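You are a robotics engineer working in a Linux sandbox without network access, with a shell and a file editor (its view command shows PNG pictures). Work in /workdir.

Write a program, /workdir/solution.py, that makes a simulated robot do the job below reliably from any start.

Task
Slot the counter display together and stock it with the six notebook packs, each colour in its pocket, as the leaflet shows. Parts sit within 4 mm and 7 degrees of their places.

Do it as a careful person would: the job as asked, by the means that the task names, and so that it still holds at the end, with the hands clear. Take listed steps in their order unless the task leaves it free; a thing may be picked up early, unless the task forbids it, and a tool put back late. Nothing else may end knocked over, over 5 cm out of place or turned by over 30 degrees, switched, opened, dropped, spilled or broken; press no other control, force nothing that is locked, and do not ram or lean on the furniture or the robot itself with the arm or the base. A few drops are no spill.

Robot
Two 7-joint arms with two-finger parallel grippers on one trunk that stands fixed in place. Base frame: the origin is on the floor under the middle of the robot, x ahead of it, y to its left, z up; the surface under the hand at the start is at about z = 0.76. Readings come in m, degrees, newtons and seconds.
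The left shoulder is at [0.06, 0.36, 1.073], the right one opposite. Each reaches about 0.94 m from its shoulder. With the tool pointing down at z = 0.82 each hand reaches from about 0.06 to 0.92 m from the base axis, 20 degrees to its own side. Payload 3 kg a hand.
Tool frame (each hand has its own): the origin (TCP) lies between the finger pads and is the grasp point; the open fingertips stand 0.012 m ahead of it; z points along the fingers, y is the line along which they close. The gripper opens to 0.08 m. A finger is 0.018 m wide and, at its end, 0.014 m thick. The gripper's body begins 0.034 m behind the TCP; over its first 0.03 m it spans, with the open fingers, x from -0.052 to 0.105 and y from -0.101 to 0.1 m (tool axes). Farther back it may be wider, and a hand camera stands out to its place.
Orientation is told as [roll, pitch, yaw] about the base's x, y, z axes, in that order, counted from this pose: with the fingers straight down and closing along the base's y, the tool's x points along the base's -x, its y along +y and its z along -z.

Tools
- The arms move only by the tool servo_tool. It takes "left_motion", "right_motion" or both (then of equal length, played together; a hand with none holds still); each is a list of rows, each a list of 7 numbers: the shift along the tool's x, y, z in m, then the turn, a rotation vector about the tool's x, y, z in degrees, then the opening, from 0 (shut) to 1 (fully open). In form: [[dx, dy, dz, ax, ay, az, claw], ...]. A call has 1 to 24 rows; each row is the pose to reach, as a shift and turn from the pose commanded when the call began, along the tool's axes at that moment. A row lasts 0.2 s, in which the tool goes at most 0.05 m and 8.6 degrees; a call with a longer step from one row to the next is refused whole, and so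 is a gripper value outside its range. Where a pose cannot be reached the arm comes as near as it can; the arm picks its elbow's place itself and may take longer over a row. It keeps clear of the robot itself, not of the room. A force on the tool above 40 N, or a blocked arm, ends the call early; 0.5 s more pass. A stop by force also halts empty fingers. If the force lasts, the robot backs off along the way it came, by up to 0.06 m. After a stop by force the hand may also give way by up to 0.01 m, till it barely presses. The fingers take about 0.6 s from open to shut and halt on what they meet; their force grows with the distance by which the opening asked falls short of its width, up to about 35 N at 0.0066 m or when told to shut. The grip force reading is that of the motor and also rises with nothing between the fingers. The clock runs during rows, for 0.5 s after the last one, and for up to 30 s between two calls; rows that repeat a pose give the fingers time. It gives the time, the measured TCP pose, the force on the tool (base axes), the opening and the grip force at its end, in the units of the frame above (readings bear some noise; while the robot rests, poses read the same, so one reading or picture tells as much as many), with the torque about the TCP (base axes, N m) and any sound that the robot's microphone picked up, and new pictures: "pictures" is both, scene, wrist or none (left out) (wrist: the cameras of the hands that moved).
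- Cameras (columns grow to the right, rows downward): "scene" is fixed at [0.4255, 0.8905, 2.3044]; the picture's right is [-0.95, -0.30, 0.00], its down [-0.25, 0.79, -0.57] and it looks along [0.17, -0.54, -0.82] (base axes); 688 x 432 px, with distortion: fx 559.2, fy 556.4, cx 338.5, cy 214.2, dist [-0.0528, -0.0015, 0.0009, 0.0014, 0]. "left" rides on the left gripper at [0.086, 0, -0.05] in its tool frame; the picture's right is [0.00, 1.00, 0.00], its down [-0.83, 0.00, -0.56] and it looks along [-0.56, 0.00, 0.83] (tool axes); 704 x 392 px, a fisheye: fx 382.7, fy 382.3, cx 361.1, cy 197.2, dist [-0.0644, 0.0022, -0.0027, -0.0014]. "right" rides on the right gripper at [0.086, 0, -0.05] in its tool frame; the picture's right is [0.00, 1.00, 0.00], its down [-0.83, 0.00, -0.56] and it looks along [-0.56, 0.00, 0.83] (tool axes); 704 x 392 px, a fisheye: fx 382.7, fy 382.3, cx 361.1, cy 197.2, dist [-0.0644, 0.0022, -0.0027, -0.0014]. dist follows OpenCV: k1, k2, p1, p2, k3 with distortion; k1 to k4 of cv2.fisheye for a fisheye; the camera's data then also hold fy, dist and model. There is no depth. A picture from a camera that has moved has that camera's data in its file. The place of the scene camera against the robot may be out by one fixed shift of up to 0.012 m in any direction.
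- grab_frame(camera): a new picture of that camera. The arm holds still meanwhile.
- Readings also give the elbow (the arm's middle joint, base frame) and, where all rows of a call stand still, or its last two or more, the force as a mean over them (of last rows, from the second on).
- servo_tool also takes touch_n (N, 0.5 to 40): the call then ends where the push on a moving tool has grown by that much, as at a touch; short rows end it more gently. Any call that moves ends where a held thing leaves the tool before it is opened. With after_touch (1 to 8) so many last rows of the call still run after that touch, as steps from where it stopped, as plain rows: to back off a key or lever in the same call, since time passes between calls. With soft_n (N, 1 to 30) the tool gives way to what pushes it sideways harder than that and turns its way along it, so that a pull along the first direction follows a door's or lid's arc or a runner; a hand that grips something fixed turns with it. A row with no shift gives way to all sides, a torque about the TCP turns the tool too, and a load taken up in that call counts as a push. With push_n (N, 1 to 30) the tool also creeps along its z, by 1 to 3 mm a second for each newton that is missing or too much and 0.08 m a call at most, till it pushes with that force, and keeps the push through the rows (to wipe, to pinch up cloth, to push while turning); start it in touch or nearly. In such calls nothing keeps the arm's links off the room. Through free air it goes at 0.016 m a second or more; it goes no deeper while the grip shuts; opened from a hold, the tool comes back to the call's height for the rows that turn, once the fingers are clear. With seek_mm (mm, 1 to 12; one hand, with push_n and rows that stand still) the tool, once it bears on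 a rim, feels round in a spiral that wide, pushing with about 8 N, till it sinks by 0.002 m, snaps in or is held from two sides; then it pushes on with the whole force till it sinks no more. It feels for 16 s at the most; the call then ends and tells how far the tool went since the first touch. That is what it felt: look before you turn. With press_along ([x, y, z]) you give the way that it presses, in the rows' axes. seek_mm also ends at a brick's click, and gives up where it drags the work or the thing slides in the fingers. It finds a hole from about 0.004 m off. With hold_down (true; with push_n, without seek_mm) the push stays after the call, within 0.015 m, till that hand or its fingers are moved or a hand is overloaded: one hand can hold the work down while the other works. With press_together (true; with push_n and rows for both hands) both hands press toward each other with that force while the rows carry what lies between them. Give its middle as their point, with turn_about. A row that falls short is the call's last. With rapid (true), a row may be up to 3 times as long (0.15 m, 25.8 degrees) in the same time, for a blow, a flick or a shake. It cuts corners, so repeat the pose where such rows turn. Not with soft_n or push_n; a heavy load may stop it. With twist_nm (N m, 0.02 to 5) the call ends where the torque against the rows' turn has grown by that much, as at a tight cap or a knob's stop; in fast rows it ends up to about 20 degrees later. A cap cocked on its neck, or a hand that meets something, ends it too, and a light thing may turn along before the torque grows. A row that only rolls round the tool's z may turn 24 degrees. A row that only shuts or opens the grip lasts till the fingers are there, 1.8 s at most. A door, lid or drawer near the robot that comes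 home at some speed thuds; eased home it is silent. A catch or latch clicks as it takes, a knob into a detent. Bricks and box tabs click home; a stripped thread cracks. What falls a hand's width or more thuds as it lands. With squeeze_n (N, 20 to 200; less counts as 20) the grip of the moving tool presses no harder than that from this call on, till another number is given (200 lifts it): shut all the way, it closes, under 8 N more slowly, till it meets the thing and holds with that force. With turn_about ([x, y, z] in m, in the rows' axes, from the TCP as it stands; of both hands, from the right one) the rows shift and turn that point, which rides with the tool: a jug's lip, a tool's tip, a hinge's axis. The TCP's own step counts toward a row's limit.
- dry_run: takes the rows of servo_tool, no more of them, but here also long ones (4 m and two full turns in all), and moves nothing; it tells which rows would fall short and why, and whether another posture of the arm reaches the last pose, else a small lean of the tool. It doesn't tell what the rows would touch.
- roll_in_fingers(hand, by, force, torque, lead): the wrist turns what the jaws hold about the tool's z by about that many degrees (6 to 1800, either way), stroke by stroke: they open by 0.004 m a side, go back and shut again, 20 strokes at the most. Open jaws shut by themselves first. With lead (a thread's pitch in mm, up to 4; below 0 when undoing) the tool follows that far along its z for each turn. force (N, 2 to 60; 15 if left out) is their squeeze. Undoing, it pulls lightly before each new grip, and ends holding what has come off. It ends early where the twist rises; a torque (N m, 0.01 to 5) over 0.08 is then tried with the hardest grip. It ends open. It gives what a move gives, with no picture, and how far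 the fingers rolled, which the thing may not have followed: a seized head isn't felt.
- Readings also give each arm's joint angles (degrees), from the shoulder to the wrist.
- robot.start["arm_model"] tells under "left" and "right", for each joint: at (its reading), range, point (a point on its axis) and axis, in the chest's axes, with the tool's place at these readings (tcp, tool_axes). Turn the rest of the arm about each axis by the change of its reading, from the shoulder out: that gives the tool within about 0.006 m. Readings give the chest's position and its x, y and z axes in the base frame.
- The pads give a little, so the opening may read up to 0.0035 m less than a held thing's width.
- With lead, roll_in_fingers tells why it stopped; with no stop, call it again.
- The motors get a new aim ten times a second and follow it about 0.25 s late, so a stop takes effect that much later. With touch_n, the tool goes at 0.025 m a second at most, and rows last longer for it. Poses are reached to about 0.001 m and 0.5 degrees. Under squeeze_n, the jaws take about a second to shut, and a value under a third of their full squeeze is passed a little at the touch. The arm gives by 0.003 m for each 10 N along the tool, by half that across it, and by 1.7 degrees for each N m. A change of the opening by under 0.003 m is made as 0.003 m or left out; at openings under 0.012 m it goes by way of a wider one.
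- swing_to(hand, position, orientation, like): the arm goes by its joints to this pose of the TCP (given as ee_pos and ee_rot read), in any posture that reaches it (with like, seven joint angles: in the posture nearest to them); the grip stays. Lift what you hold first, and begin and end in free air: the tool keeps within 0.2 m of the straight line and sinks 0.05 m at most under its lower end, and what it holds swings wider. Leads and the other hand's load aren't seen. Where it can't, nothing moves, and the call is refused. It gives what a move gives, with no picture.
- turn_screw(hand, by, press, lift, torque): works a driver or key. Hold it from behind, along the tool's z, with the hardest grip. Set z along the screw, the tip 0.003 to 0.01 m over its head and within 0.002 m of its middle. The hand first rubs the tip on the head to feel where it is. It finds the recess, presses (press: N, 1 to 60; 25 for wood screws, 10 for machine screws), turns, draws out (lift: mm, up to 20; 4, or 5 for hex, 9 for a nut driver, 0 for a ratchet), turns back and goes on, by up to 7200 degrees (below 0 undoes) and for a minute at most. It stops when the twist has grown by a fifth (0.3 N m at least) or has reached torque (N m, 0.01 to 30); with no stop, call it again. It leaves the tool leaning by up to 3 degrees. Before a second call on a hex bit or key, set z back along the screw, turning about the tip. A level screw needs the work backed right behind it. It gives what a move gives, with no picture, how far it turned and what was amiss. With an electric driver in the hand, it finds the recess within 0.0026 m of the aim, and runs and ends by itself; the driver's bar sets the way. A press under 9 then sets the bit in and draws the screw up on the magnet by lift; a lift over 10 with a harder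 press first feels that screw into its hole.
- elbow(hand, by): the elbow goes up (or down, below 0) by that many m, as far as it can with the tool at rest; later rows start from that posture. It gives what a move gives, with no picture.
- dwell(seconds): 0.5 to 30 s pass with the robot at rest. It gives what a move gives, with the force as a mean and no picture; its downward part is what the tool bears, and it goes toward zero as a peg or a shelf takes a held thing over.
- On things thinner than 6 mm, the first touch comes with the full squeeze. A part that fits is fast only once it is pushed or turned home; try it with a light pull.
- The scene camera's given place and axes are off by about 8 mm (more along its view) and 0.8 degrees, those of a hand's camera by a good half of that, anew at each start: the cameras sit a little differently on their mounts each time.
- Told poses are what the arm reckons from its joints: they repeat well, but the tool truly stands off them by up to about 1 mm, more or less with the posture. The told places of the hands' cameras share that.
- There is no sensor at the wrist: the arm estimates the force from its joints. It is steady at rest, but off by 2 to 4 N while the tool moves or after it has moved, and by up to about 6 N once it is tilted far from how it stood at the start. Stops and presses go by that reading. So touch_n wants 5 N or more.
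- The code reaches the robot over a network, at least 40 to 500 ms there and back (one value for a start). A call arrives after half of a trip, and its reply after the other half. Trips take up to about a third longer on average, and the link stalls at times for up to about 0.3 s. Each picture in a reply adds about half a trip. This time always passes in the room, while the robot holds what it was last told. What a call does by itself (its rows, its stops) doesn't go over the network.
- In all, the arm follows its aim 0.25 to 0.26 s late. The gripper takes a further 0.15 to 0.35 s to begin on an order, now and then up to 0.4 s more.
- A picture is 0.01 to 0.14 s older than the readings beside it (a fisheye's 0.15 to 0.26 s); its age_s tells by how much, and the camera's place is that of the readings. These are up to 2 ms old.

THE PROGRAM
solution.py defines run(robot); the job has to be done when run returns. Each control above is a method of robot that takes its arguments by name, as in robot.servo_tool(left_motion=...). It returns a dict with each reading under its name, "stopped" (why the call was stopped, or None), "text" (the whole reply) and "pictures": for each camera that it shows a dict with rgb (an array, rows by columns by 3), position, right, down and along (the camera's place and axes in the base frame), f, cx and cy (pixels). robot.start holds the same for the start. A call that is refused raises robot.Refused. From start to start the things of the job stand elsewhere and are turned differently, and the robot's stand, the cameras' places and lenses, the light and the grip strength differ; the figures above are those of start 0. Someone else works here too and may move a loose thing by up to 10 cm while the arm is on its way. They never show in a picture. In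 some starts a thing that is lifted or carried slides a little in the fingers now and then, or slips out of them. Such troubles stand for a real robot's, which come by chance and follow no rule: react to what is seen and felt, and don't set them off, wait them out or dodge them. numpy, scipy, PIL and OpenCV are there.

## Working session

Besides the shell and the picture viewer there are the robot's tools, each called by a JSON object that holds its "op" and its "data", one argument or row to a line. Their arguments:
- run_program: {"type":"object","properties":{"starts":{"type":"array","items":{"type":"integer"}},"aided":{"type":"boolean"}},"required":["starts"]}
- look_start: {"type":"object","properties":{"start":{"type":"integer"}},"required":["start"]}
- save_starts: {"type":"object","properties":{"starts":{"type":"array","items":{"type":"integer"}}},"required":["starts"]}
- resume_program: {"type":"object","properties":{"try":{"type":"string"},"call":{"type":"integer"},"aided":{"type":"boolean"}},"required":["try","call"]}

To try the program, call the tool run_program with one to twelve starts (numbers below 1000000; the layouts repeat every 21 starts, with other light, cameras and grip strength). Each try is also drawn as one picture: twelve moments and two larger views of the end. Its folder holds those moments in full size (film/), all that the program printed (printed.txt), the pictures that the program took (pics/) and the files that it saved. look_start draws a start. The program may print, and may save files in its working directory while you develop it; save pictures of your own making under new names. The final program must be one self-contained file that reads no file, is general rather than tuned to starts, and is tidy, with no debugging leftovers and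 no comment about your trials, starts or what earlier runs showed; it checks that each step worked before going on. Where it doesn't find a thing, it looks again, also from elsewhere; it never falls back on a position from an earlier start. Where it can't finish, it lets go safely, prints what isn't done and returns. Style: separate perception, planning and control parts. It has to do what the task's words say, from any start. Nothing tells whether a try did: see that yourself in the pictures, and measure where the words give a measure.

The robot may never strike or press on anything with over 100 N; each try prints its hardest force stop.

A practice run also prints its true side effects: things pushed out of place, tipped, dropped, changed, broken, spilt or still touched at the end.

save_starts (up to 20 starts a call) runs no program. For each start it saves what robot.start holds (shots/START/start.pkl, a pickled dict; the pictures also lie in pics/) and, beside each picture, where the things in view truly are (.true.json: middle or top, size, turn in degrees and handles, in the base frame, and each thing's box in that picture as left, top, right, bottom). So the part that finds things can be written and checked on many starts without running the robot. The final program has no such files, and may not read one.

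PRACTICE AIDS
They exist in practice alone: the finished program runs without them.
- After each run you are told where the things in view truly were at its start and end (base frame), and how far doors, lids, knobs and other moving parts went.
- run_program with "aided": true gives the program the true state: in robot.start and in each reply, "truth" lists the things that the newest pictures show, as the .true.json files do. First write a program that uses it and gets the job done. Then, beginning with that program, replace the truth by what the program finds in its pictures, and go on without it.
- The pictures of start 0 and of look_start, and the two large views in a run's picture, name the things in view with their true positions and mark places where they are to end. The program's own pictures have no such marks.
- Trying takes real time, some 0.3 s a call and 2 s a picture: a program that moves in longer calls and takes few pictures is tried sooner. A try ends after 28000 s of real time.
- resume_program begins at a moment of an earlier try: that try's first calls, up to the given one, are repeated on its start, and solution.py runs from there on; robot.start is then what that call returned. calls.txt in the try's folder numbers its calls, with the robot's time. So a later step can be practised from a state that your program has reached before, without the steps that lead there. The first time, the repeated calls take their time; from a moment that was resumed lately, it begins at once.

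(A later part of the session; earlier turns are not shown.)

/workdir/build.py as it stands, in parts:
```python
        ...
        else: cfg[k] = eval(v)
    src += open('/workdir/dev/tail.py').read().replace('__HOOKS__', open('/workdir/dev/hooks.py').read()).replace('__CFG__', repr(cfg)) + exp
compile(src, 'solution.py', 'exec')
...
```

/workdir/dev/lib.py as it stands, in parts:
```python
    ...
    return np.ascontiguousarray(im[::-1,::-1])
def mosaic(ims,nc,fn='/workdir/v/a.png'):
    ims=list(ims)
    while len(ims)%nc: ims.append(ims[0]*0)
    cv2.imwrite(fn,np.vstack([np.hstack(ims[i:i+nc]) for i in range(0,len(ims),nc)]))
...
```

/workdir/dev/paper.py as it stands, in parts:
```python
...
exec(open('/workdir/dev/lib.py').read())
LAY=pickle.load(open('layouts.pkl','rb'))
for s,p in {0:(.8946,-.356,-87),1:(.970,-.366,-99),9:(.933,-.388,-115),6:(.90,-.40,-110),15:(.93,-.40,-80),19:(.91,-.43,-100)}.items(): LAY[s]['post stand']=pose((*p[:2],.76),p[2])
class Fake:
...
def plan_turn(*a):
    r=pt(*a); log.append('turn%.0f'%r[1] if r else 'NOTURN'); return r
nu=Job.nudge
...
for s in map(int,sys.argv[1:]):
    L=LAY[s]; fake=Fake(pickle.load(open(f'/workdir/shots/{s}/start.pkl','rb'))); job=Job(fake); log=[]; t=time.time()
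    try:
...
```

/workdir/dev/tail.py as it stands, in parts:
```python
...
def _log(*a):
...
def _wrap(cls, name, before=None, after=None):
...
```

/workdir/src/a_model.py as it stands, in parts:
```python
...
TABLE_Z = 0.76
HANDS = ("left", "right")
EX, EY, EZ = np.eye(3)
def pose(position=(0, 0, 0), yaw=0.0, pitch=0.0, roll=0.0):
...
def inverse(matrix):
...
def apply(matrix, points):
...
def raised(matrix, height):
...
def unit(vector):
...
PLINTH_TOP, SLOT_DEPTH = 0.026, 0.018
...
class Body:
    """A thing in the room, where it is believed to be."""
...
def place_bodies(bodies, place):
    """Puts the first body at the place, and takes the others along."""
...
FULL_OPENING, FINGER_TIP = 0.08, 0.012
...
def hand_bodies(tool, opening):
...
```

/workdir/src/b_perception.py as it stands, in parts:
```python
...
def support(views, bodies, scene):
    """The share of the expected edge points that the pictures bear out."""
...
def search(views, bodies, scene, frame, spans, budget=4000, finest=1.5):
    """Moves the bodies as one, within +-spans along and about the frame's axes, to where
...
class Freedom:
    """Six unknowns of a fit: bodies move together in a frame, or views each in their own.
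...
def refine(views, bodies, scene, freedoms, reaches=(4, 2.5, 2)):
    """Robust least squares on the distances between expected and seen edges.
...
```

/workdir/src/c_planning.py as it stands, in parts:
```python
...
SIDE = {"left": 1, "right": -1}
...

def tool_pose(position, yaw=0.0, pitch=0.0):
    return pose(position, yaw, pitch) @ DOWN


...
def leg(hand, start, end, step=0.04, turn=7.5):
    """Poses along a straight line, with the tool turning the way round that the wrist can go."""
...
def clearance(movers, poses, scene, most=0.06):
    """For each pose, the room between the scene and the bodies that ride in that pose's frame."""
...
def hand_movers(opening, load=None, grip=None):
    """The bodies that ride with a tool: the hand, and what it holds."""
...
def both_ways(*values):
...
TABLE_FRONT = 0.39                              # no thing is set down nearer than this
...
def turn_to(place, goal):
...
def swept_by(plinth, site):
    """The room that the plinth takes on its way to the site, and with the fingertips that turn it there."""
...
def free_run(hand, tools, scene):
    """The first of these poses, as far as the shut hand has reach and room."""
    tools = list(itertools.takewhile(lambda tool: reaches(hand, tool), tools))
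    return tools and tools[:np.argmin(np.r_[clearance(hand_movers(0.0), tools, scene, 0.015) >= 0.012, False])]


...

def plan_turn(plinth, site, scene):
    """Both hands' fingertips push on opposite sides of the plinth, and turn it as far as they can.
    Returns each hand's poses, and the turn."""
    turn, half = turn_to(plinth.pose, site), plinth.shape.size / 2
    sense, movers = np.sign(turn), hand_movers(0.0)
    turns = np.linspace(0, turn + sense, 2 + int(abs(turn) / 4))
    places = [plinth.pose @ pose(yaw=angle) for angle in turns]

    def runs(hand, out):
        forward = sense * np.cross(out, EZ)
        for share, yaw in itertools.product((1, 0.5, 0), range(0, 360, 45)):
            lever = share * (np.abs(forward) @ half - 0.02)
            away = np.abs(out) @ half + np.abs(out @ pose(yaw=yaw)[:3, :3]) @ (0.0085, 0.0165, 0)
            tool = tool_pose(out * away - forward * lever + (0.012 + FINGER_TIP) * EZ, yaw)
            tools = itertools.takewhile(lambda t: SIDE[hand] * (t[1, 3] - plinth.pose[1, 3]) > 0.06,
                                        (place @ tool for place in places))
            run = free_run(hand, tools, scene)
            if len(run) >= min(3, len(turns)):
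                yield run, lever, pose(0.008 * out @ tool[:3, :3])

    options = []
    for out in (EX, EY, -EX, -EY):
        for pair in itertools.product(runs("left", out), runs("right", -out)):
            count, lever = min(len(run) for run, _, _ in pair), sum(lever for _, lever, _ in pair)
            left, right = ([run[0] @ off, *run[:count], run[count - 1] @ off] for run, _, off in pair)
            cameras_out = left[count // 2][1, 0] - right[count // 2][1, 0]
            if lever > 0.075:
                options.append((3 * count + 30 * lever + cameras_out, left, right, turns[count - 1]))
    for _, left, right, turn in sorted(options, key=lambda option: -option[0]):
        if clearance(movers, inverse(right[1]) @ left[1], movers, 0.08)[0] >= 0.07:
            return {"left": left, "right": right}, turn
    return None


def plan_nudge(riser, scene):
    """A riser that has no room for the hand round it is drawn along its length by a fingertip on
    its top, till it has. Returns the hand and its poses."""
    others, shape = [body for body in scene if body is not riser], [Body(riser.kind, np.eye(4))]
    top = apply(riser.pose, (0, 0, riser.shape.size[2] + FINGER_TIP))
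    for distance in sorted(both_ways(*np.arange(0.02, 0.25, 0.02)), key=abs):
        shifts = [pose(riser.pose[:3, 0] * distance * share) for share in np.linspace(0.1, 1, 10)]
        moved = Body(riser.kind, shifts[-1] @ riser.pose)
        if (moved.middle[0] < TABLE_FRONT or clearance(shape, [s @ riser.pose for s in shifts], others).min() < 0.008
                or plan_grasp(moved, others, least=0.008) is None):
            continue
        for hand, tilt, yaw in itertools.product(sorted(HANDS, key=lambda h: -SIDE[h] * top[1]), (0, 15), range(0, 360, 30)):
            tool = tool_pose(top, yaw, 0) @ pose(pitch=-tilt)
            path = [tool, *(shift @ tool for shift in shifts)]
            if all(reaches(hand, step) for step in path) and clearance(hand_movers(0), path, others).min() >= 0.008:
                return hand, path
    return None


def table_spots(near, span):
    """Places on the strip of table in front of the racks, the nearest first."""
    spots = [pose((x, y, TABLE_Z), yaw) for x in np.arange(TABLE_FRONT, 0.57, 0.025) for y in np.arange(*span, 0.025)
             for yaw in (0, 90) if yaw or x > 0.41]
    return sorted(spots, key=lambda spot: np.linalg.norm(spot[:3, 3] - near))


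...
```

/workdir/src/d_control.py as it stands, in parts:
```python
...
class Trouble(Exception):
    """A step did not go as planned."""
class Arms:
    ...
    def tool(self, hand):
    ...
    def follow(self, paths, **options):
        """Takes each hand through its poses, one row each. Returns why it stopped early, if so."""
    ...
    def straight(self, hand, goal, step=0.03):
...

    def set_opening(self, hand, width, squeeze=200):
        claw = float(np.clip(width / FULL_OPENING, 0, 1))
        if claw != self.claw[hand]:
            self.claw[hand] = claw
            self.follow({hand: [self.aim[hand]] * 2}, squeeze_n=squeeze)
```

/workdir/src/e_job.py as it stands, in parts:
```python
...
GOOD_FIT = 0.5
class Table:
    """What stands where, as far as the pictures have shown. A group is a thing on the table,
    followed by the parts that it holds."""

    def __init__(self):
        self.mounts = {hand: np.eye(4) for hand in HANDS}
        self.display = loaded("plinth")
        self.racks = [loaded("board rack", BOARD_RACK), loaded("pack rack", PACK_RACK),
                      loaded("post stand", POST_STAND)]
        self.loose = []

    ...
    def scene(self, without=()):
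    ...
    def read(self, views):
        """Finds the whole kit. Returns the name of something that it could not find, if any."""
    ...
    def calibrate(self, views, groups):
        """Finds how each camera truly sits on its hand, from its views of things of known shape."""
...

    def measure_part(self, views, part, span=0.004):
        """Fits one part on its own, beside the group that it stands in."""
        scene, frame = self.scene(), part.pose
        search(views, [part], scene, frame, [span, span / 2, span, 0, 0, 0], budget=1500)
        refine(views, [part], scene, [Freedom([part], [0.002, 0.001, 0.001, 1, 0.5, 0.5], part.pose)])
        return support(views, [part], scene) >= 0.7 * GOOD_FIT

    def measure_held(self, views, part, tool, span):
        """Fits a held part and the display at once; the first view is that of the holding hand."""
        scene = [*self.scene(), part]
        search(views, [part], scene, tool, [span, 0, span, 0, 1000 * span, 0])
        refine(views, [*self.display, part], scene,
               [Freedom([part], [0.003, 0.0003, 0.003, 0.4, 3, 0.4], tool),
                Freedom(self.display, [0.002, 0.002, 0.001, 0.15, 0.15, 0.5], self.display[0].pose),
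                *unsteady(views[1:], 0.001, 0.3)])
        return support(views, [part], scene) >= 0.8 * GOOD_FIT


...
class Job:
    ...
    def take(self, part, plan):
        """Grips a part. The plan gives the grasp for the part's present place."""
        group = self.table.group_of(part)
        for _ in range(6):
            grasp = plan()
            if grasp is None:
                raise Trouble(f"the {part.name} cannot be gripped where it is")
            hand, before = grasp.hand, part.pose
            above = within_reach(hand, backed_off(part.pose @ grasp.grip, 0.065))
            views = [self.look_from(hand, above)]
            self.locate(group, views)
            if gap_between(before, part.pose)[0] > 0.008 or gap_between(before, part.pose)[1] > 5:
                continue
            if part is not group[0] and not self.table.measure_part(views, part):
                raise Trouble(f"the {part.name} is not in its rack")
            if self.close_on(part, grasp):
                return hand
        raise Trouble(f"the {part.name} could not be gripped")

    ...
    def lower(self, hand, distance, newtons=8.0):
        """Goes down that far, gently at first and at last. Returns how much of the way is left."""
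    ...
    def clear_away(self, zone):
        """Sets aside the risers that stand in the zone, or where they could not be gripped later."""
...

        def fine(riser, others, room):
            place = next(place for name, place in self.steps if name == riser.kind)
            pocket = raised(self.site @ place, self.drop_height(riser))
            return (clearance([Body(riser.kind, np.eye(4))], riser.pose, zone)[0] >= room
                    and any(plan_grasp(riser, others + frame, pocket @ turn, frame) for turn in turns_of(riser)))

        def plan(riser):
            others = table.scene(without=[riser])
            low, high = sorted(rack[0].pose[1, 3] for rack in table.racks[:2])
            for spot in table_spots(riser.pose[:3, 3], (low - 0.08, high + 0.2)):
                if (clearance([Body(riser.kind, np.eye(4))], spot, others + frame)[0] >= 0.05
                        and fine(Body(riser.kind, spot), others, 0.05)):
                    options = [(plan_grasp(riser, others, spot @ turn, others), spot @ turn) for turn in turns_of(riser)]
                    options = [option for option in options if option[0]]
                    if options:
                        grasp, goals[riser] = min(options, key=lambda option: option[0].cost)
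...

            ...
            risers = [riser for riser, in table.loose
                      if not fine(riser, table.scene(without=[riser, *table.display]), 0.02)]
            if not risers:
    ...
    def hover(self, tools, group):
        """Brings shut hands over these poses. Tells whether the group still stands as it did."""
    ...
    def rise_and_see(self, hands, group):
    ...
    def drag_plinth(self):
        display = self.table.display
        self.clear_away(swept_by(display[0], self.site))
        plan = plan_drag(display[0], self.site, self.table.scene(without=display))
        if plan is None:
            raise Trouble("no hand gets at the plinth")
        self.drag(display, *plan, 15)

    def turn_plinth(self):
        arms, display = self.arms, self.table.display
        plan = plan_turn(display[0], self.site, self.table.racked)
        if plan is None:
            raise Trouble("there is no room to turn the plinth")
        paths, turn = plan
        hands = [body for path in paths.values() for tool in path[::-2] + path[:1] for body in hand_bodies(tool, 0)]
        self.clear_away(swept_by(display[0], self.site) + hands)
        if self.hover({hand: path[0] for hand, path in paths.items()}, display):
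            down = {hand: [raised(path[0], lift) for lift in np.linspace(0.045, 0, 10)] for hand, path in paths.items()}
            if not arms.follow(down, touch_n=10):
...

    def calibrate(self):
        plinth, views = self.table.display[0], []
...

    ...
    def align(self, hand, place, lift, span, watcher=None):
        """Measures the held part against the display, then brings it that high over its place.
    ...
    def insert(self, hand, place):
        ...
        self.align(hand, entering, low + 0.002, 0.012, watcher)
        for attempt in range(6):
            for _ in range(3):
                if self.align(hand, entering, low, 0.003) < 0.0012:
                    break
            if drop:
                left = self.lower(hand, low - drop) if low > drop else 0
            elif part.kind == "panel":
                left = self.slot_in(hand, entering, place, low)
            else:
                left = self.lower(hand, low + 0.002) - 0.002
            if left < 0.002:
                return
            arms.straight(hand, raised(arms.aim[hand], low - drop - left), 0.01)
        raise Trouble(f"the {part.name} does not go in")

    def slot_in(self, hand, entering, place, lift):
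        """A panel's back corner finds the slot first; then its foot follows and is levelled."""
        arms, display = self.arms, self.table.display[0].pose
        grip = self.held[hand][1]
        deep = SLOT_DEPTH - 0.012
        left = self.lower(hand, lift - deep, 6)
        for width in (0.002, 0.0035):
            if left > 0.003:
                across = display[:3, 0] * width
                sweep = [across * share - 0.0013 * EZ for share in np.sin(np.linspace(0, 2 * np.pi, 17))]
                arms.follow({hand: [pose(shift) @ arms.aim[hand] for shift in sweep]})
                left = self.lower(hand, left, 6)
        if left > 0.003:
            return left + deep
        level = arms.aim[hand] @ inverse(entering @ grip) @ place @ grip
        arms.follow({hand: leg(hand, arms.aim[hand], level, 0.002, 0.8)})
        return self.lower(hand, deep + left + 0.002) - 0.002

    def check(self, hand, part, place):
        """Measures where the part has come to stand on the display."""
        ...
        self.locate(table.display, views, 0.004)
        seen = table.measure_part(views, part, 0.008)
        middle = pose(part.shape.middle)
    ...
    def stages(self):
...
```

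View /workdir/runs/014_start0/film.png

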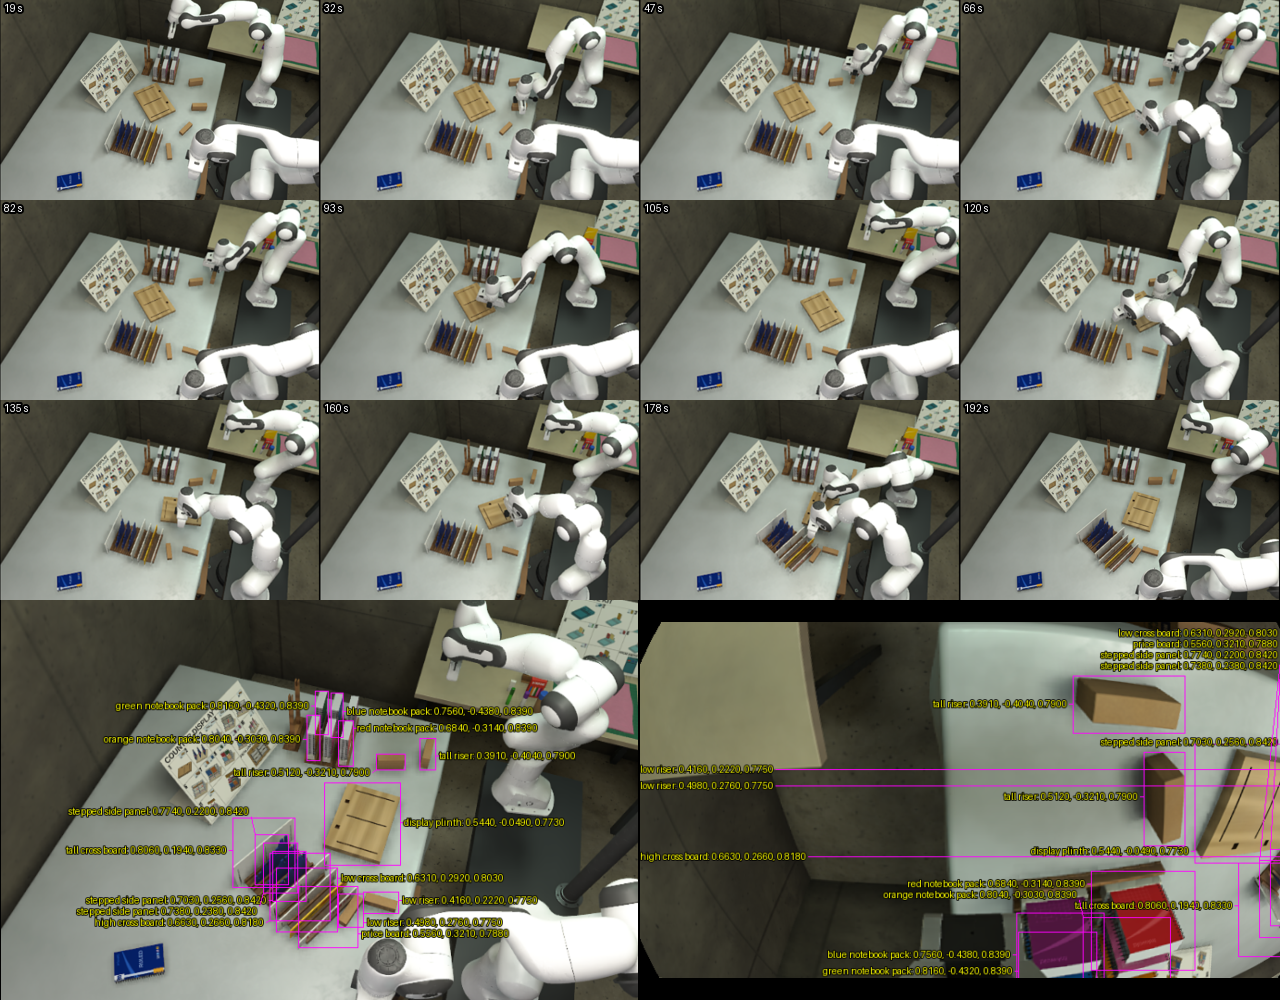

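```bash
cd /workdir; python - <<'EOF'
s=open('src/c_planning.py').read()
a=s.index('def plan_turn('); b=s.index('def plan_nudge(')
s=s[:a]+'''def plan_turn(plinth, site, scene):
    """Both hands take the plinth between their shut fingertips and turn it toward the site as far as
    they can. Returns each hand's pose in the plinth's frame, and the plinth's poses."""
    turn, half, movers = turn_to(plinth.pose, site), plinth.shape.size / 2, hand_movers(0.0)
    shift = site[:3, 3] - plinth.pose[:3, 3]
    places = [pose(shift * min(1, share * abs(turn) / 30)) @ plinth.pose @ pose(yaw=turn * share)
              for share in np.linspace(0, 1, 2 + int(abs(turn) / 3))]

    def holds(hand, out):
        sideways = np.sign(turn) * np.cross(EZ, out)
        for share, yaw in itertools.product(both_ways(0, 0.5, 1), range(0, 360, 45)):
            lever = share * min(0.07, np.abs(sideways) @ half - 0.025)
            away = np.abs(out) @ half + np.abs(out @ pose(yaw=yaw)[:3, :3]) @ (0.009, 0.017, 0) + 0.007
            grip = tool_pose(out * away + sideways * lever + (0.014 + FINGER_TIP) * EZ, yaw)
            tools = itertools.takewhile(lambda tool: SIDE[hand] * (tool[1, 3] - plinth.pose[1, 3]) > 0.06,
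                                        (place @ grip for place in places))
            run = free_run(hand, tools, scene)
            if len(run) >= min(4, len(places)):
                yield grip, lever, len(run), SIDE[hand] * run[len(run) // 2][1, 0]

    options = []
    for out in (EX, EY, -EX, -EY):
        for pair in itertools.product(holds("left", out), holds("right", -out)):
            grips, levers, counts, cameras_out = zip(*pair)
            if 0 <= sum(levers) <= 0.08:
                options.append((min(counts) + sum(cameras_out) / 2 - 10 * abs(levers[0] - levers[1]), min(counts), grips))
    for _, count, (left, right) in sorted(options, key=lambda option: -option[0]):
        if clearance(movers, inverse(right) @ left, movers, 0.1)[0] >= 0.085:
            return {"left": left, "right": right}, places[:count]
    return None


'''+s[b:]
s=s.replace("scene, 0.015) >= 0.012, False])]","scene, 0.01) >= 0.008, False])]")
open('src/c_planning.py','w').write(s)
s=open('src/e_job.py').read()
a=s.index("        paths, turn = plan\n"); b=s.index("    def calibrate(self):")
s=s[:a]+'''        grips, places = plan
        hands = [body for grip in grips.values() for place in places[::3] + places[-1:]
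                 for body in hand_bodies(place @ grip, 0)]
        self.clear_away(swept_by(display[0], self.site) + hands)
        tools = {hand: places[0] @ grip for hand, grip in grips.items()}
        if not self.hover(tools, display):
            return
        down = {hand: [raised(tool, lift) for lift in np.linspace(0.045, 0, 10)] for hand, tool in tools.items()}
        if not arms.follow(down, touch_n=10):
            arms.carry_between([np.eye(4)] * 10)
            arms.carry_between([place @ inverse(places[0]) for place in places])
            place_bodies(display, places[-1])
            apart = unit(arms.tool("left")[:3, 3] - arms.tool("right")[:3, 3])
            arms.follow({hand: [pose(apart * SIDE[hand] * 0.008) @ arms.aim[hand]] * 2 for hand in HANDS})
        self.rise_and_see(HANDS, display)

'''+s[b:]
open('src/e_job.py','w').write(s)
s=open('src/d_control.py').read()
s=s.replace('''    def set_opening(''','''    def carry_between(self, motions):
        """Both hands press toward each other while they make these motions."""
        self.follow({hand: [motion @ self.aim[hand] for motion in motions] for hand in HANDS},
                    push_n=12, press_together=True)
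        self.aim = {hand: self.tool(hand) for hand in HANDS}

    def set_opening(''')
open('src/d_control.py','w').write(s)
s=open('dev/paper.py').read()
s=s.replace("log.append('turn%.0f'%r[1] if r else 'NOTURN')","log.append('turn%.0f'%turn_to(r[1][0],r[1][-1]) if r else 'NOTURN')")
open('dev/paper.py','w').write(s)
EOF
cd dev; OMP_NUM_THREADS=1 python paper.py 0 2 5 7 9 | sed 's/panel.*|//' | cut -c1-200 & OMP_NUM_THREADS=1 python paper.py 6 10 11 14 17 | sed 's/panel.*|//'| cut -c1-200 ; wait
```

```text
6 [ 0.53 -0.1 ] tallri:r0 lowris:l0 lowris:l0 dragr20 turn27 TROUBLE the tall riser cannot be gripped where it is | 54 calls 10 pics 4s
10 [0.53 0.07] tallri:r0 lowris:l0 dragl20 turn-14  424 calls 184 pics 11s
11 [ 0.53 -0.09] tallri:r0 lowris:l0 lowris:l0 dragr11 NUDGE60 tallri:r30c1.7 dragr20 turn62 turn83 turn32 tallri:r0  357 calls 133 pics 13s
14 [0.53 0.05] tallri:l0 lowris:r0 lowris:r0 dragr11 NUDGE60 dragl20 turn-13 tallri:l30p20d tallri:l0  471 calls 189 pics 13s
17 [0.53 0.05] lowris:r-15 dragl20 turn-50 turn-9 tallri:l0  446 calls 189 pics 11s
0 [ 0.53 -0.05] tallri:r0 lowris:l0 dragr20 turn104 tallri:r0 turn30  447 calls 189 pics 12s
2 [ 0.53 -0.06] tallri:r0 tallri:r0 lowris:l0 dragr20 turn-33 tallri:r0 tallri:r0 turn-68 turn-65 turn-9  488 calls 199 pics 12s
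5 [ 0.53 -0.  ] tallri:l0 lowris:l-30 dragr11 NUDGE60 dragr20 turn-56 turn-32 tallri:l0  446 calls 190 pics 12s
7 [ 0.53 -0.06] tallri:l0 lowris:r0 lowris:r0p20u dragr20 turn-12 tallri:l0  337 calls 137 pics 9s
9 [ 0.53 -0.06] tallri:r0 lowris:l0 dragr20 turn-12  434 calls 185 pics 10s
```

```bash
cd /workdir; ls runs | tail -3; cd dev; cat > t8.py <<'EOF'
import sys
sys.argv=['x']
exec(open('paper.py').read())
def draw(job,fn='/workdir/v/a.png',extra=()):
    im=np.full((760,1400,3),255,np.uint8)
    P=lambda p:(int(700-p[1]*1000),int(760-(p[0]-0.3)*1000))
    for b,col in [(b,(0,0,0)) for b in job.table.scene()]+[(b,(0,0,255)) for b in extra]:
        for lo,hi in zip(b.shape.lows,b.shape.highs):
            c=apply(b.pose,[[lo[0],lo[1],0],[hi[0],lo[1],0],[hi[0],hi[1],0],[lo[0],hi[1],0]])
            cv2.polylines(im,[np.array([P(p) for p in c])],True,col,1)
        if 'riser' in b.kind: cv2.putText(im,b.kind[:4],P(b.pose[:3,3]),0,.5,(255,0,0))
    cv2.imwrite(fn,cv2.resize(im,None,fx=.7,fy=.7,interpolation=cv2.INTER_AREA))
if __name__=='__main__':
    import os
    s=int(os.environ['S']); L=LAY[s]; fake=Fake(pickle.load(open(f'/workdir/shots/{s}/start.pkl','rb'))); job=Job(fake); log=[]
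    try:
        for stage in job.stages(): stage()
    except Trouble as e: print(e)
    print(' '.join(log)); draw(job)
EOF
S=6 python t8.py
```

```text
012_start0
013_start0
014_start0
the tall riser cannot be gripped where it is
tallri:r0 lowris:l0 lowris:l0 dragr20 turn27
```

View /workdir/v/a.png

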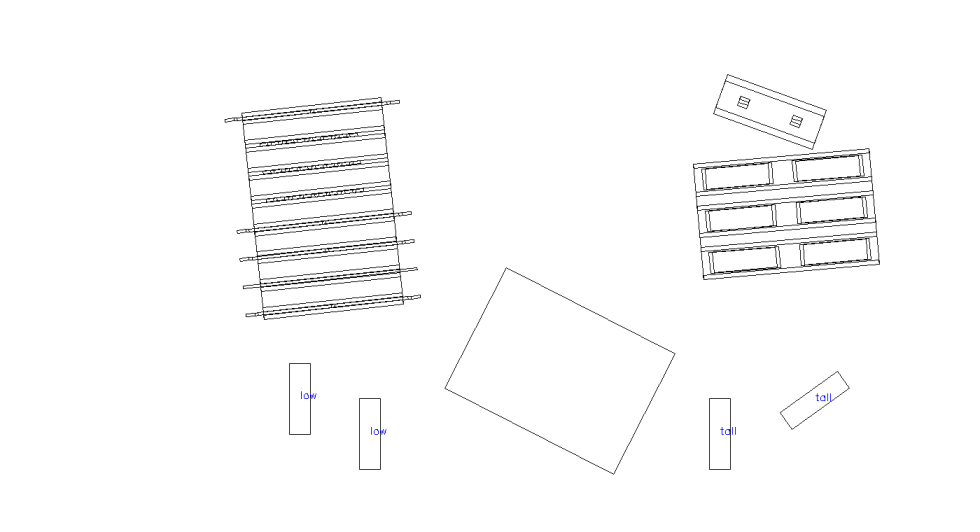

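```bash
cd /workdir/dev; cat > t9.py <<'EOF'
from lib import *
LAY=pickle.load(open('layouts.pkl','rb'))
ims=[]
for s in (0,3,6,10,13,16,18,19):
    p=pickle.load(open(f'/workdir/shots/{s}/start.pkl','rb'))['pictures']['scene']
    x,y=np.meshgrid(np.arange(1.3,0.2,-0.004),np.arange(0.95,-0.95,-0.004),indexing='ij')
    P=np.stack([x,y,x*0+.76],-1)-p['position']; c=P@np.array([p['right'],p['down'],p['along']]).T
    u,v=c[...,0]/c[...,2],c[...,1]/c[...,2]; r=u*u+v*v; k=1+p['dist'][0]*r+p['dist'][1]*r*r
    im=cv2.remap(np.ascontiguousarray(p['rgb'][:,:,::-1]),(u*k*p['f']+p['cx']).astype('f'),(v*k*p['fy']+p['cy']).astype('f'),cv2.INTER_LINEAR)
    for yy in (-.8,-.7,-.6,-.5,.5,.6,.7): cv2.line(im,(int((.95-yy)/.004),180),(int((.95-yy)/.004),274),(0,0,255) if yy in(-.6,.6) else (0,255,255),1)
    cv2.line(im,(0,int((1.3-.32)/.004)),(475,int((1.3-.32)/.004)),(0,255,0),1)
    cv2.putText(im,'%d %.2f %.2f'%(s,LAY[s]['board rack'][1,3],LAY[s]['pack rack'][1,3]),(5,20),0,.6,(0,255,255),2); ims.append(im)
mosaic(ims,3)
EOF
python t9.py
```

```text
(no output)
```

View /workdir/v/a.png

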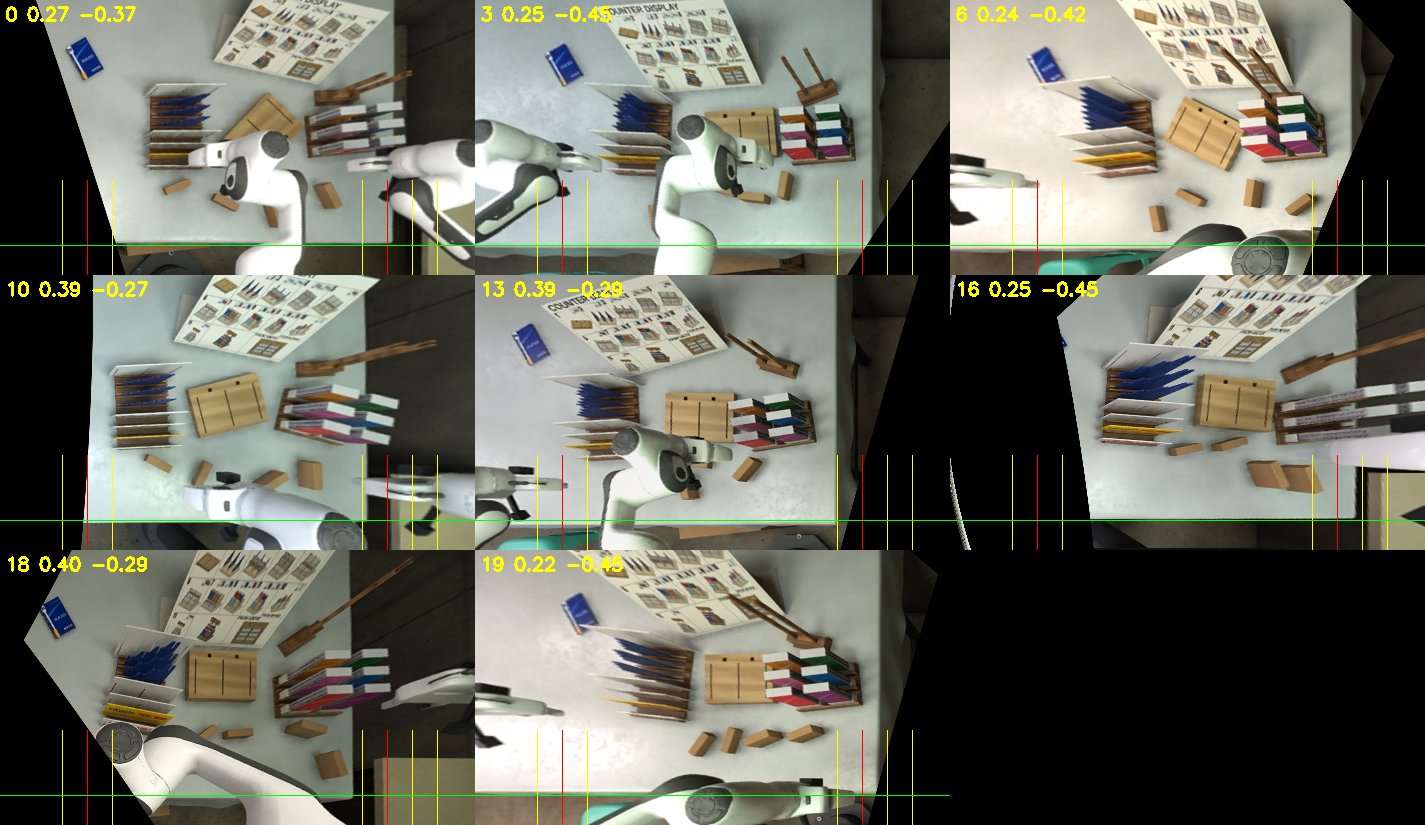

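```bash
cd /workdir; python - <<'EOF'
s=open('src/e_job.py').read()
s=s.replace('''        plan = plan_turn(display[0], self.site, self.table.racked)
        if plan is None:
            raise Trouble("there is no room to turn the plinth")
        grips, places = plan
        hands = [body for grip in grips.values() for place in places[::3] + places[-1:]
                 for body in hand_bodies(place @ grip, 0)]
        self.clear_away(swept_by(display[0], self.site) + hands)
''','''        self.clear_away(swept_by(display[0], self.site))
        plan = plan_turn(display[0], self.site, self.table.scene(without=display))
        if plan is None:
            plan = plan_turn(display[0], self.site, self.table.racked)
            if plan is None:
                raise Trouble("there is no room to turn the plinth")
            hands = [body for grip in plan[0].values() for place in plan[1] for body in hand_bodies(place @ grip, 0)]
            self.clear_away(swept_by(display[0], self.site) + hands)
        grips, places = plan
''')
s=s.replace('''            for spot in table_spots(riser.pose[:3, 3], (low - 0.08, high + 0.2)):
                if (clearance([Body(riser.kind, np.eye(4))], spot, others + frame)[0] >= 0.05
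                        and fine(Body(riser.kind, spot), others, 0.05)):
''','''            spots = table_spots(riser.pose[:3, 3], (low - 0.13, high + 0.25))
            rooms = clearance([Body(riser.kind, np.eye(4))], spots, [*others, *frame, *zone])
            for margin, (spot, room) in itertools.product((0.05, 0.025), zip(spots, rooms)):
                if room >= margin and fine(Body(riser.kind, spot), others):
''')
s=s.replace("def fine(riser, others, room):","def fine(riser, others):").replace("riser.pose, zone)[0] >= room","riser.pose, zone)[0] >= 0.02").replace("table.scene(without=[riser, *table.display]), 0.02)]","table.scene(without=[riser, *table.display]))]")
open('src/e_job.py','w').write(s)
s=open('src/c_planning.py').read()
s=s.replace('''    spots = [pose((x, y, TABLE_Z), yaw) for x in np.arange(TABLE_FRONT, 0.57, 0.025) for y in np.arange(*span, 0.025)
             for yaw in (0, 90) if yaw or x > 0.41]
''','''    spots = [pose((x, y, TABLE_Z), yaw) for x in np.arange(TABLE_FRONT, 0.6, 0.025) for y in np.arange(*span, 0.025)
             for yaw in (0, 90) if (y > span[0] + 0.04 if yaw else x > TABLE_FRONT + 0.02)]
    spots = [spot for spot in spots if spot[1, 3] > span[0] + 0.01]
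''')
s=s.replace("    spots = [spot for spot in spots if spot[1, 3] > span[0] + 0.01]\n","")
open('src/c_planning.py','w').write(s)
s=open('src/e_job.py').read()
s=s.replace("(low - 0.13, high + 0.25)","(low - 0.115, high + 0.25)")
open('src/e_job.py','w').write(s)
EOF
cd dev; OMP_NUM_THREADS=1 python paper.py 0 2 5 7 9 | sed 's/panel.*|//' | cut -c1-200 & OMP_NUM_THREADS=1 python paper.py 6 10 11 14 17 | sed 's/panel.*|//'| cut -c1-200 ; wait; cd ..; python build.py overlays=1 stages=4 stoplen=200 state=runs/014_start0/state_0052_bring_plinth.pkl
```

```text
0 [ 0.53 -0.05] tallri:r0 lowris:l0 dragr20 turn77 turn36 turn21  442 calls 192 pics 13s
2 [ 0.53 -0.06] tallri:r0 tallri:r0 lowris:l0 dragr20 NOTURN turn-33 tallri:r0 tallri:r0 turn-68 turn-65 turn-9  496 calls 201 pics 14s
5 [ 0.53 -0.  ] tallri:l0 lowris:l-30 dragr11 NUDGE60 dragr20 turn-56 turn-32  443 calls 190 pics 14s
7 [ 0.53 -0.06] tallri:r0 lowris:r0 lowris:r0p20u dragr20 NOTURN turn-12 tallri:l0  338 calls 137 pics 11s
9 [ 0.53 -0.06] tallri:r0 lowris:r0 dragr20 turn-12  435 calls 185 pics 11s
6 [ 0.53 -0.1 ] tallri:r0 lowris:l0 lowris:l0 dragr20 turn19 turn8  443 calls 189 pics 12s
10 [0.53 0.07] tallri:r0 lowris:l0 dragl20 turn-14  424 calls 184 pics 11s
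11 [ 0.53 -0.09] tallri:r0 lowris:l0 lowris:l0 dragr11 NUDGE60 tallri:r30c1.7 dragr20 turn62 turn83 turn27  360 calls 133 pics 13s
14 [0.53 0.05] tallri:l0 lowris:r0 lowris:r0 dragr11 NUDGE80 tallri:r-30p20d dragl20 NOTURN turn-13 tallri:l0  470 calls 189 pics 22s
17 [0.53 0.05] lowris:r0 dragl20 turn-50 turn-9  426 calls 188 pics 11s
resume at call 52
1917 lines
```

{"op": "resume_program", "data": {
  "try": "014_start0",
  "call": 52
}}

```text
start 0: the program ran to its end; ended at 392 s after 142 calls; force stops 0; side effects: none; picture: runs/015_start0/film.png
truly, at the start (base frame, m): display plinth middle [0.747, -0.062, 0.773], turned 136.0 degrees; stepped side panel middle [0.78, 0.274, 0.842], turned -90.0 degrees; stepped side panel middle [0.82, 0.274, 0.842], turned -90.0 degrees; stepped side panel middle [0.86, 0.274, 0.842], turned -90.0 degrees; price board middle [0.62, 0.265, 0.788], turned -90.0 degrees; low cross board middle [0.7, 0.265, 0.803], turned -90.0 degrees; high cross board middle [0.74, 0.265, 0.818], turned -90.0 degrees; tall cross board middle [0.9, 0.265, 0.833], turned -90.0 degrees; low riser middle [0.542, 0.264, 0.775], turned 112.0 degrees; low riser middle [0.481, 0.075, 0.775], turned 63.0 degrees; tall riser middle [0.506, -0.312, 0.79], turned -153.0 degrees; tall riser middle [0.435, -0.107, 0.79], turned -162.0 degrees; blue notebook pack middle [0.756, -0.438, 0.839], turned -85.0 degrees; orange notebook pack middle [0.804, -0.303, 0.839], turned -85.0 degrees; red notebook pack middle [0.684, -0.314, 0.839], turned -85.0 degrees; green notebook pack middle [0.816, -0.432, 0.839], turned -85.0 degrees
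truly, at the end (base frame, m): display plinth middle [0.533, -0.053, 0.773], turned -91.0 degrees; stepped side panel middle [0.525, 0.057, 0.845], turned -1.0 degrees; stepped side panel middle [0.522, -0.053, 0.845], turned -1.0 degrees; stepped side panel middle [0.858, 0.274, 0.842], turned -90.0 degrees; price board middle [0.618, 0.266, 0.788], turned -90.0 degrees; low cross board middle [0.698, 0.265, 0.803], turned -90.0 degrees; high cross board middle [0.738, 0.265, 0.818], turned -90.0 degrees; tall cross board middle [0.898, 0.264, 0.833], turned -90.0 degrees; low riser middle [0.542, 0.264, 0.775], turned 112.0 degrees; low riser middle [0.45, 0.127, 0.775], turned 34.0 degrees; tall riser middle [0.506, -0.312, 0.79], turned -153.0 degrees; tall riser middle [0.391, -0.404, 0.79], turned -90.0 degrees; blue notebook pack middle [0.756, -0.438, 0.839], turned -85.0 degrees; orange notebook pack middle [0.804, -0.303, 0.839], turned -85.0 degrees; red notebook pack middle [0.684, -0.314, 0.839], turned -85.0 degrees; green notebook pack middle [0.816, -0.432, 0.839], turned -85.0 degrees
[ 194  390.6] DEV STOP
```

```bash
cd /workdir; d=$(ls -d runs/* | tail -1); cut -c1-250 $d/log.txt | grep -v "touch_n': 8}  "; ls $d
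```

```text
[  52   97.0] ===== bring_plinth
[  52   97.0]  turn
[  60  118.4]   confirm plinth True (1.59 -2.52 0.00 | 0.00 -0.00 0.14) sup 0.63
[  61  122.2]    . servo_tool {'touch_n': 10}  l [0.6022 0.0607 0.7855] F[-0.9, -0.8, 0.2] w0.0 r [ 0.4321 -0.1138  0.7857] F[-0.8, 0.2, 0.7] w0.0
[  67  133.0]   confirm plinth True (-1.21 0.93 0.00 | 0.00 0.00 -1.12) sup 0.88
[  67  133.0]  turned to (531.4 -50.5 760.0 | 0.00 0.00 -162.78)
[  67  133.0]  turn
[  73  149.5]   confirm plinth True (-0.94 -0.98 -0.00 | 0.00 -0.00 0.01) sup 0.91
[  74  153.3]    . servo_tool {'touch_n': 10}  l [0.4987 0.0571 0.786 ] F[-0.2, -0.8, -0.6] w0.0 r [ 0.5677 -0.1669  0.7856] F[0.0, -0.8, 0.3] w0.0
[  80  162.6]   confirm plinth True (-0.54 1.13 0.00 | -0.00 0.00 -0.21) sup 0.91
[  80  162.6]  turned to (531.2 -50.1 760.0 | -0.00 0.00 -122.23)
[  80  162.6]  turn
[  86  180.0]   confirm plinth True (0.26 1.11 -0.00 | -0.00 -0.00 -0.04) sup 0.89
[  87  183.8]    . servo_tool {'touch_n': 10}  l [0.5525 0.1149 0.7864] F[-0.5, -1.0, -0.5] w0.0 r [ 0.4167 -0.1666  0.7857] F[0.9, 0.1, 0.5] w0.0
[  93  193.3]   confirm plinth True (1.92 3.45 0.00 | -0.00 0.00 -1.40) sup 0.93
[  93  193.3]  turned to (533.5 -51.9 760.0 | -0.00 0.00 -91.40)
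[  93  193.3] ===== calibrate
[ 114  242.1] mounts (1.55 -1.93 -3.88 | -0.26 0.55 -0.10) (-0.40 -1.77 1.77 | -0.47 0.02 0.32) plinth (533.1 -52.8 760.0 | -0.00 -0.00 -91.36)
[ 114  242.1] ===== fit panel
[ 116  247.9]   confirm board rack True (1.93 0.67 -0.00 | 0.00 0.00 -0.08) sup 0.84
[ 116  247.9]   part panel True (-2.98 -0.24 -3.25 | -0.06 0.07 0.10) sup 0.86
[ 124  259.9]  close_on panel left (56.7 0.0 141.0 | 0.00 0.00 -180.00) True w 0.0041
[ 132  281.6]   held True moved (2.13 0.05 3.85 | -0.04 -0.58 -0.18) disp (0.07 0.02 -0.05 | 0.07 0.01 0.02) rel (-110.4 -7.6 67.1 | 0.04 2.19 90.03) sup 0.91 0.82
[ 135  284.1]   held True moved (-0.07 0.07 0.13 | 0.05 0.15 0.12) disp (0.03 0.01 -0.01 | 0.07 0.00 0.02) rel (-109.9 -10.7 35.4 | -0.00 2.84 90.14) sup 0.90 0.80
[ 138  290.8]    . servo_tool {'touch_n': 6}  l [0.587  0.0558 0.9116] F[-0.3, -0.7, -1.1] w0.0041
[ 138  290.8]   lower 16.0 left 0.4
[ 140  294.5]    . servo_tool {'touch_n': 8.0}  l [0.5811 0.0554 0.9063] F[-2.9, 0.3, 5.3] w0.0041
[ 140  294.5]   lower 8.4 left 4.1
[ 143  295.7]   held True moved (0.15 -0.84 -2.68 | -0.28 0.02 0.01) disp (0.03 0.00 -0.02 | 0.05 -0.00 0.01) rel (-110.0 -10.0 22.7 | -0.07 0.04 90.05) sup 0.93 0.80
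[ 148  303.5]    . servo_tool {'touch_n': 6} STOP row 8 (left hand): touch l [0.5872 0.0554 0.9243] F[0.0, 0.0, -0.9] w0.0041
[ 148  303.5]   lower 16.0 left 11.1
[ 150  309.3]    . servo_tool {'touch_n': 6} STOP row 4 (left hand): touch l [0.5869 0.0556 0.9243] F[-1.2, -0.1, -0.7] w0.0041
[ 150  309.3]   lower 11.1 left 11.1
[ 152  316.2]    . servo_tool {'touch_n': 6}  l [0.5871 0.0556 0.9124] F[-0.4, 0.1, -0.3] w0.0041
[ 152  316.2]   lower 11.1 left 0.8
[ 154  320.4]    . servo_tool {'touch_n': 8.0} STOP row 8 (left hand): touch l [0.5807 0.0556 0.9062] F[-1.4, 0.1, 0.3] w0.0041
[ 154  320.4]   lower 8.8 left 3.7
[ 159  325.3]   part panel True (-0.17 0.31 -2.19 | 0.08 -0.09 -0.17) sup 0.80
[ 159  325.3] ===== fit panel
[ 162  335.5]   part panel True (-3.33 0.58 -3.54 | 0.29 0.09 0.12) sup 0.83
[ 167  344.5]  close_on panel left (56.7 0.0 141.0 | 0.00 0.00 -180.00) True w 0.0041
[ 176  366.1]   held True moved (2.68 -0.30 4.68 | 0.05 -0.05 0.08) disp (0.02 -0.01 -0.03 | -0.01 0.01 -0.01) rel (0.4 -8.4 68.1 | -0.15 2.53 90.30) sup 0.91 0.73
[ 182  372.1]   held True moved (-0.08 -0.26 -0.10 | -0.15 -0.32 -0.03) disp (0.01 0.01 -0.00 | 0.00 0.01 -0.01) rel (-0.3 -10.4 34.9 | -0.30 2.22 89.76) sup 0.90 0.76
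[ 187  381.3]    . servo_tool {'touch_n': 6}  l [ 0.5832 -0.0549  0.9109] F[-1.1, -0.9, -1.4] w0.0041
[ 187  381.3]   lower 16.0 left 0.4
[ 189  385.7]    . servo_tool {'touch_n': 8.0} STOP row 8 (left hand): touch l [ 0.5769 -0.0545  0.9054] F[-0.8, -0.2, -0.1] w0.0041
[ 189  385.7]   lower 8.4 left 3.4
[ 194  390.6]   part panel True (-0.76 0.07 -2.61 | -0.02 -0.01 -0.15) sup 0.85
[ 194  390.6] ===== fit panel
[ 194  390.6] DEV STOP
[ 194  390.6] end; cpu 9
calls.txt
film
film.png
log.txt
o0114_001_calib.jpg
o0116_002_part_panel.jpg
o0132_003_held_panel.jpg
o0135_004_held_panel.jpg
o0143_005_held_panel.jpg
o0159_006_part_panel.jpg
o0162_007_part_panel.jpg
o0176_008_held_panel.jpg
o0182_009_held_panel.jpg
o0194_010_part_panel.jpg
pics
printed.txt
solution.py
state_0052_bring_plinth.pkl
state_0093_calibrate.pkl
state_0114_fit_panel.pkl
state_0159_fit_panel.pkl
state_0194_fit_panel.pkl
```

View /workdir/runs/015_start0/o0116_002_part_panel.jpg

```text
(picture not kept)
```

View /workdir/runs/015_start0/o0182_009_held_panel.jpg

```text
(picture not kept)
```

```bash
cd /workdir; python - <<'EOF'
s=open('src/e_job.py').read()
a=s.index('    def measure_part('); b=s.index('    def measure_held(')
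s=s[:a]+'''    def measure_part(self, views, part, spread, span):
        """Fits one part on its own, beside the group that it stands in. It is taken to be about
        where it should be, unless another place within the span fits clearly better."""
        scene, expected, fits = self.scene(), part.pose, []
        for spans, bonus in ((None, 0.06), ([*span, 0, 0, 0], 0.0)):
            part.pose = expected
            if spans:
                search(views, [part], scene, expected, spans, budget=1500)
            refine(views, [part], scene, [Freedom([part], spread, part.pose)])
            fits.append((support(views, [part], scene) + bonus, part.pose))
        fit, part.pose = max(fits, key=lambda result: result[0])
        return fit >= 0.8 * GOOD_FIT

'''+s[b:]
s=s.replace("not self.table.measure_part(views, part):","not self.table.measure_part(views, part, [0.001, 0.001, 0, 1, 0, 0.5], (0.004, 0.002, 0)):")
s=s.replace("seen = table.measure_part(views, part, 0.008)","seen = table.measure_part(views, part, [0.002, 0.001, 0.001, 1, 0.5, 0.5], (0.006, 0.003, 0.008))")
a=s.index("        for attempt in range(6):\n            for _ in range(3):"); b=s.index("    def check(")
s=s[:a]+'''        for attempt in range(6):
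            for _ in range(3):
                if self.align(hand, entering, low, 0.003) < 0.0012:
                    break
            if part.kind == "panel":
                self.slot_in(hand, entering, place)
            elif low > drop:
                self.lower(hand, low - drop + 0.0035 * (not drop))
            if self.height_over(hand, place) < drop + 0.0025:
                return
            arms.straight(hand, raised(arms.aim[hand], low - self.height_over(hand, place)), 0.01)
            arms.straight(hand, plinth.pose @ raised(entering, low + 0.002) @ self.held[hand][1], 0.01)
        raise Trouble(f"the {part.name} does not go in")

    def height_over(self, hand, place):
        """How high the held part is over that place on the plinth."""
        return (self.arms.tool(hand) - self.table.display[0].pose @ place @ self.held[hand][1])[2, 3]

    def slot_in(self, hand, entering, place):
        """A panel's back corner finds the slot first; then its foot follows and is levelled."""
        arms, across = self.arms, self.table.display[0].pose[:3, 0]
        grip, deep = self.held[hand][1], SLOT_DEPTH - 0.012
        for width in (0, 0.003, 0.0045):
            if self.height_over(hand, entering) > deep + 0.003:
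                if width:
                    sweep = [across * width * share - 0.001 * EZ for share in np.sin(np.linspace(0, 2 * np.pi, 21))]
                    arms.follow({hand: [pose(shift) @ arms.aim[hand] for shift in sweep]})
                self.lower(hand, self.height_over(hand, entering) - deep, 6)
        if self.height_over(hand, entering) <= deep + 0.003:
            level = arms.aim[hand] @ inverse(entering @ grip) @ place @ grip
            arms.follow({hand: leg(hand, arms.aim[hand], level, 0.002, 0.8)})
            self.lower(hand, self.height_over(hand, place) + 0.0035)

'''+s[b:]
open('src/e_job.py','w').write(s)
s=open('dev/hooks.py').read()
s+='''_wrap(Job, 'insert', None, lambda s, c, r, h, place: _log(' inserted, height %.1f' % (s.height_over(h, place) * 1e3)))
'''
open('dev/hooks.py','w').write(s)
EOF
cat > dev/last.sh <<'EOF'
d=$(ls -d /workdir/runs/* | tail -${2:-1} | head -1); echo $d; cut -c1-${1:-200} $d/log.txt | grep -v "touch_n': [0-9.]*}  " | sed 's/  */ /g; s/servo_tool //; s/touch_n/t/'
EOF
python build.py overlays=1 stages=5 stoplen=200 state=runs/015_start0/state_0194_fit_panel.pkl
```

```text
resume at call 194
1924 lines
```

{"op": "resume_program", "data": {
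  "try": "015_start0",
  "call": 194
}}

```text
start 0: the program ran to its end; ended at 679 s after 184 calls; force stops 0; side effects: show wall1 is still touched; picture: runs/016_start0/film.png
truly, at the start (base frame, m): display plinth middle [0.747, -0.062, 0.773], turned 136.0 degrees; stepped side panel middle [0.78, 0.274, 0.842], turned -90.0 degrees; stepped side panel middle [0.82, 0.274, 0.842], turned -90.0 degrees; stepped side panel middle [0.86, 0.274, 0.842], turned -90.0 degrees; price board middle [0.62, 0.265, 0.788], turned -90.0 degrees; low cross board middle [0.7, 0.265, 0.803], turned -90.0 degrees; high cross board middle [0.74, 0.265, 0.818], turned -90.0 degrees; tall cross board middle [0.9, 0.265, 0.833], turned -90.0 degrees; low riser middle [0.542, 0.264, 0.775], turned 112.0 degrees; low riser middle [0.481, 0.075, 0.775], turned 63.0 degrees; tall riser middle [0.506, -0.312, 0.79], turned -153.0 degrees; tall riser middle [0.435, -0.107, 0.79], turned -162.0 degrees; blue notebook pack middle [0.756, -0.438, 0.839], turned -85.0 degrees; orange notebook pack middle [0.804, -0.303, 0.839], turned -85.0 degrees; red notebook pack middle [0.684, -0.314, 0.839], turned -85.0 degrees; green notebook pack middle [0.816, -0.432, 0.839], turned -85.0 degrees
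truly, at the end (base frame, m): display plinth middle [0.533, -0.053, 0.773], turned -91.0 degrees; stepped side panel middle [0.526, 0.057, 0.845], turned -2.0 degrees; stepped side panel middle [0.523, -0.053, 0.845], turned -2.0 degrees; stepped side panel middle [0.521, -0.163, 0.845], turned -2.0 degrees; price board middle [0.467, -0.052, 0.809], turned -91.0 degrees; low cross board middle [0.506, -0.053, 0.903], turned -91.0 degrees; high cross board middle [0.687, 0.264, 0.818], turned -90.0 degrees; tall cross board middle [0.847, 0.263, 0.833], turned -90.0 degrees; low riser middle [0.491, 0.363, 0.775], turned 90.0 degrees; low riser middle [0.45, 0.127, 0.775], turned 34.0 degrees; tall riser middle [0.506, -0.312, 0.79], turned -153.0 degrees; tall riser middle [0.391, -0.404, 0.79], turned -90.0 degrees; blue notebook pack middle [0.756, -0.438, 0.839], turned -85.0 degrees; orange notebook pack middle [0.804, -0.303, 0.839], turned -85.0 degrees; red notebook pack middle [0.684, -0.314, 0.839], turned -85.0 degrees; green notebook pack middle [0.816, -0.432, 0.839], turned -85.0 degrees
.py", line 1795, in <lambda>
  File "solution.py", line 1785, in fit
  File "solution.py", line 1747, in insert
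<run_path>.Trouble: the low board does not go in
```

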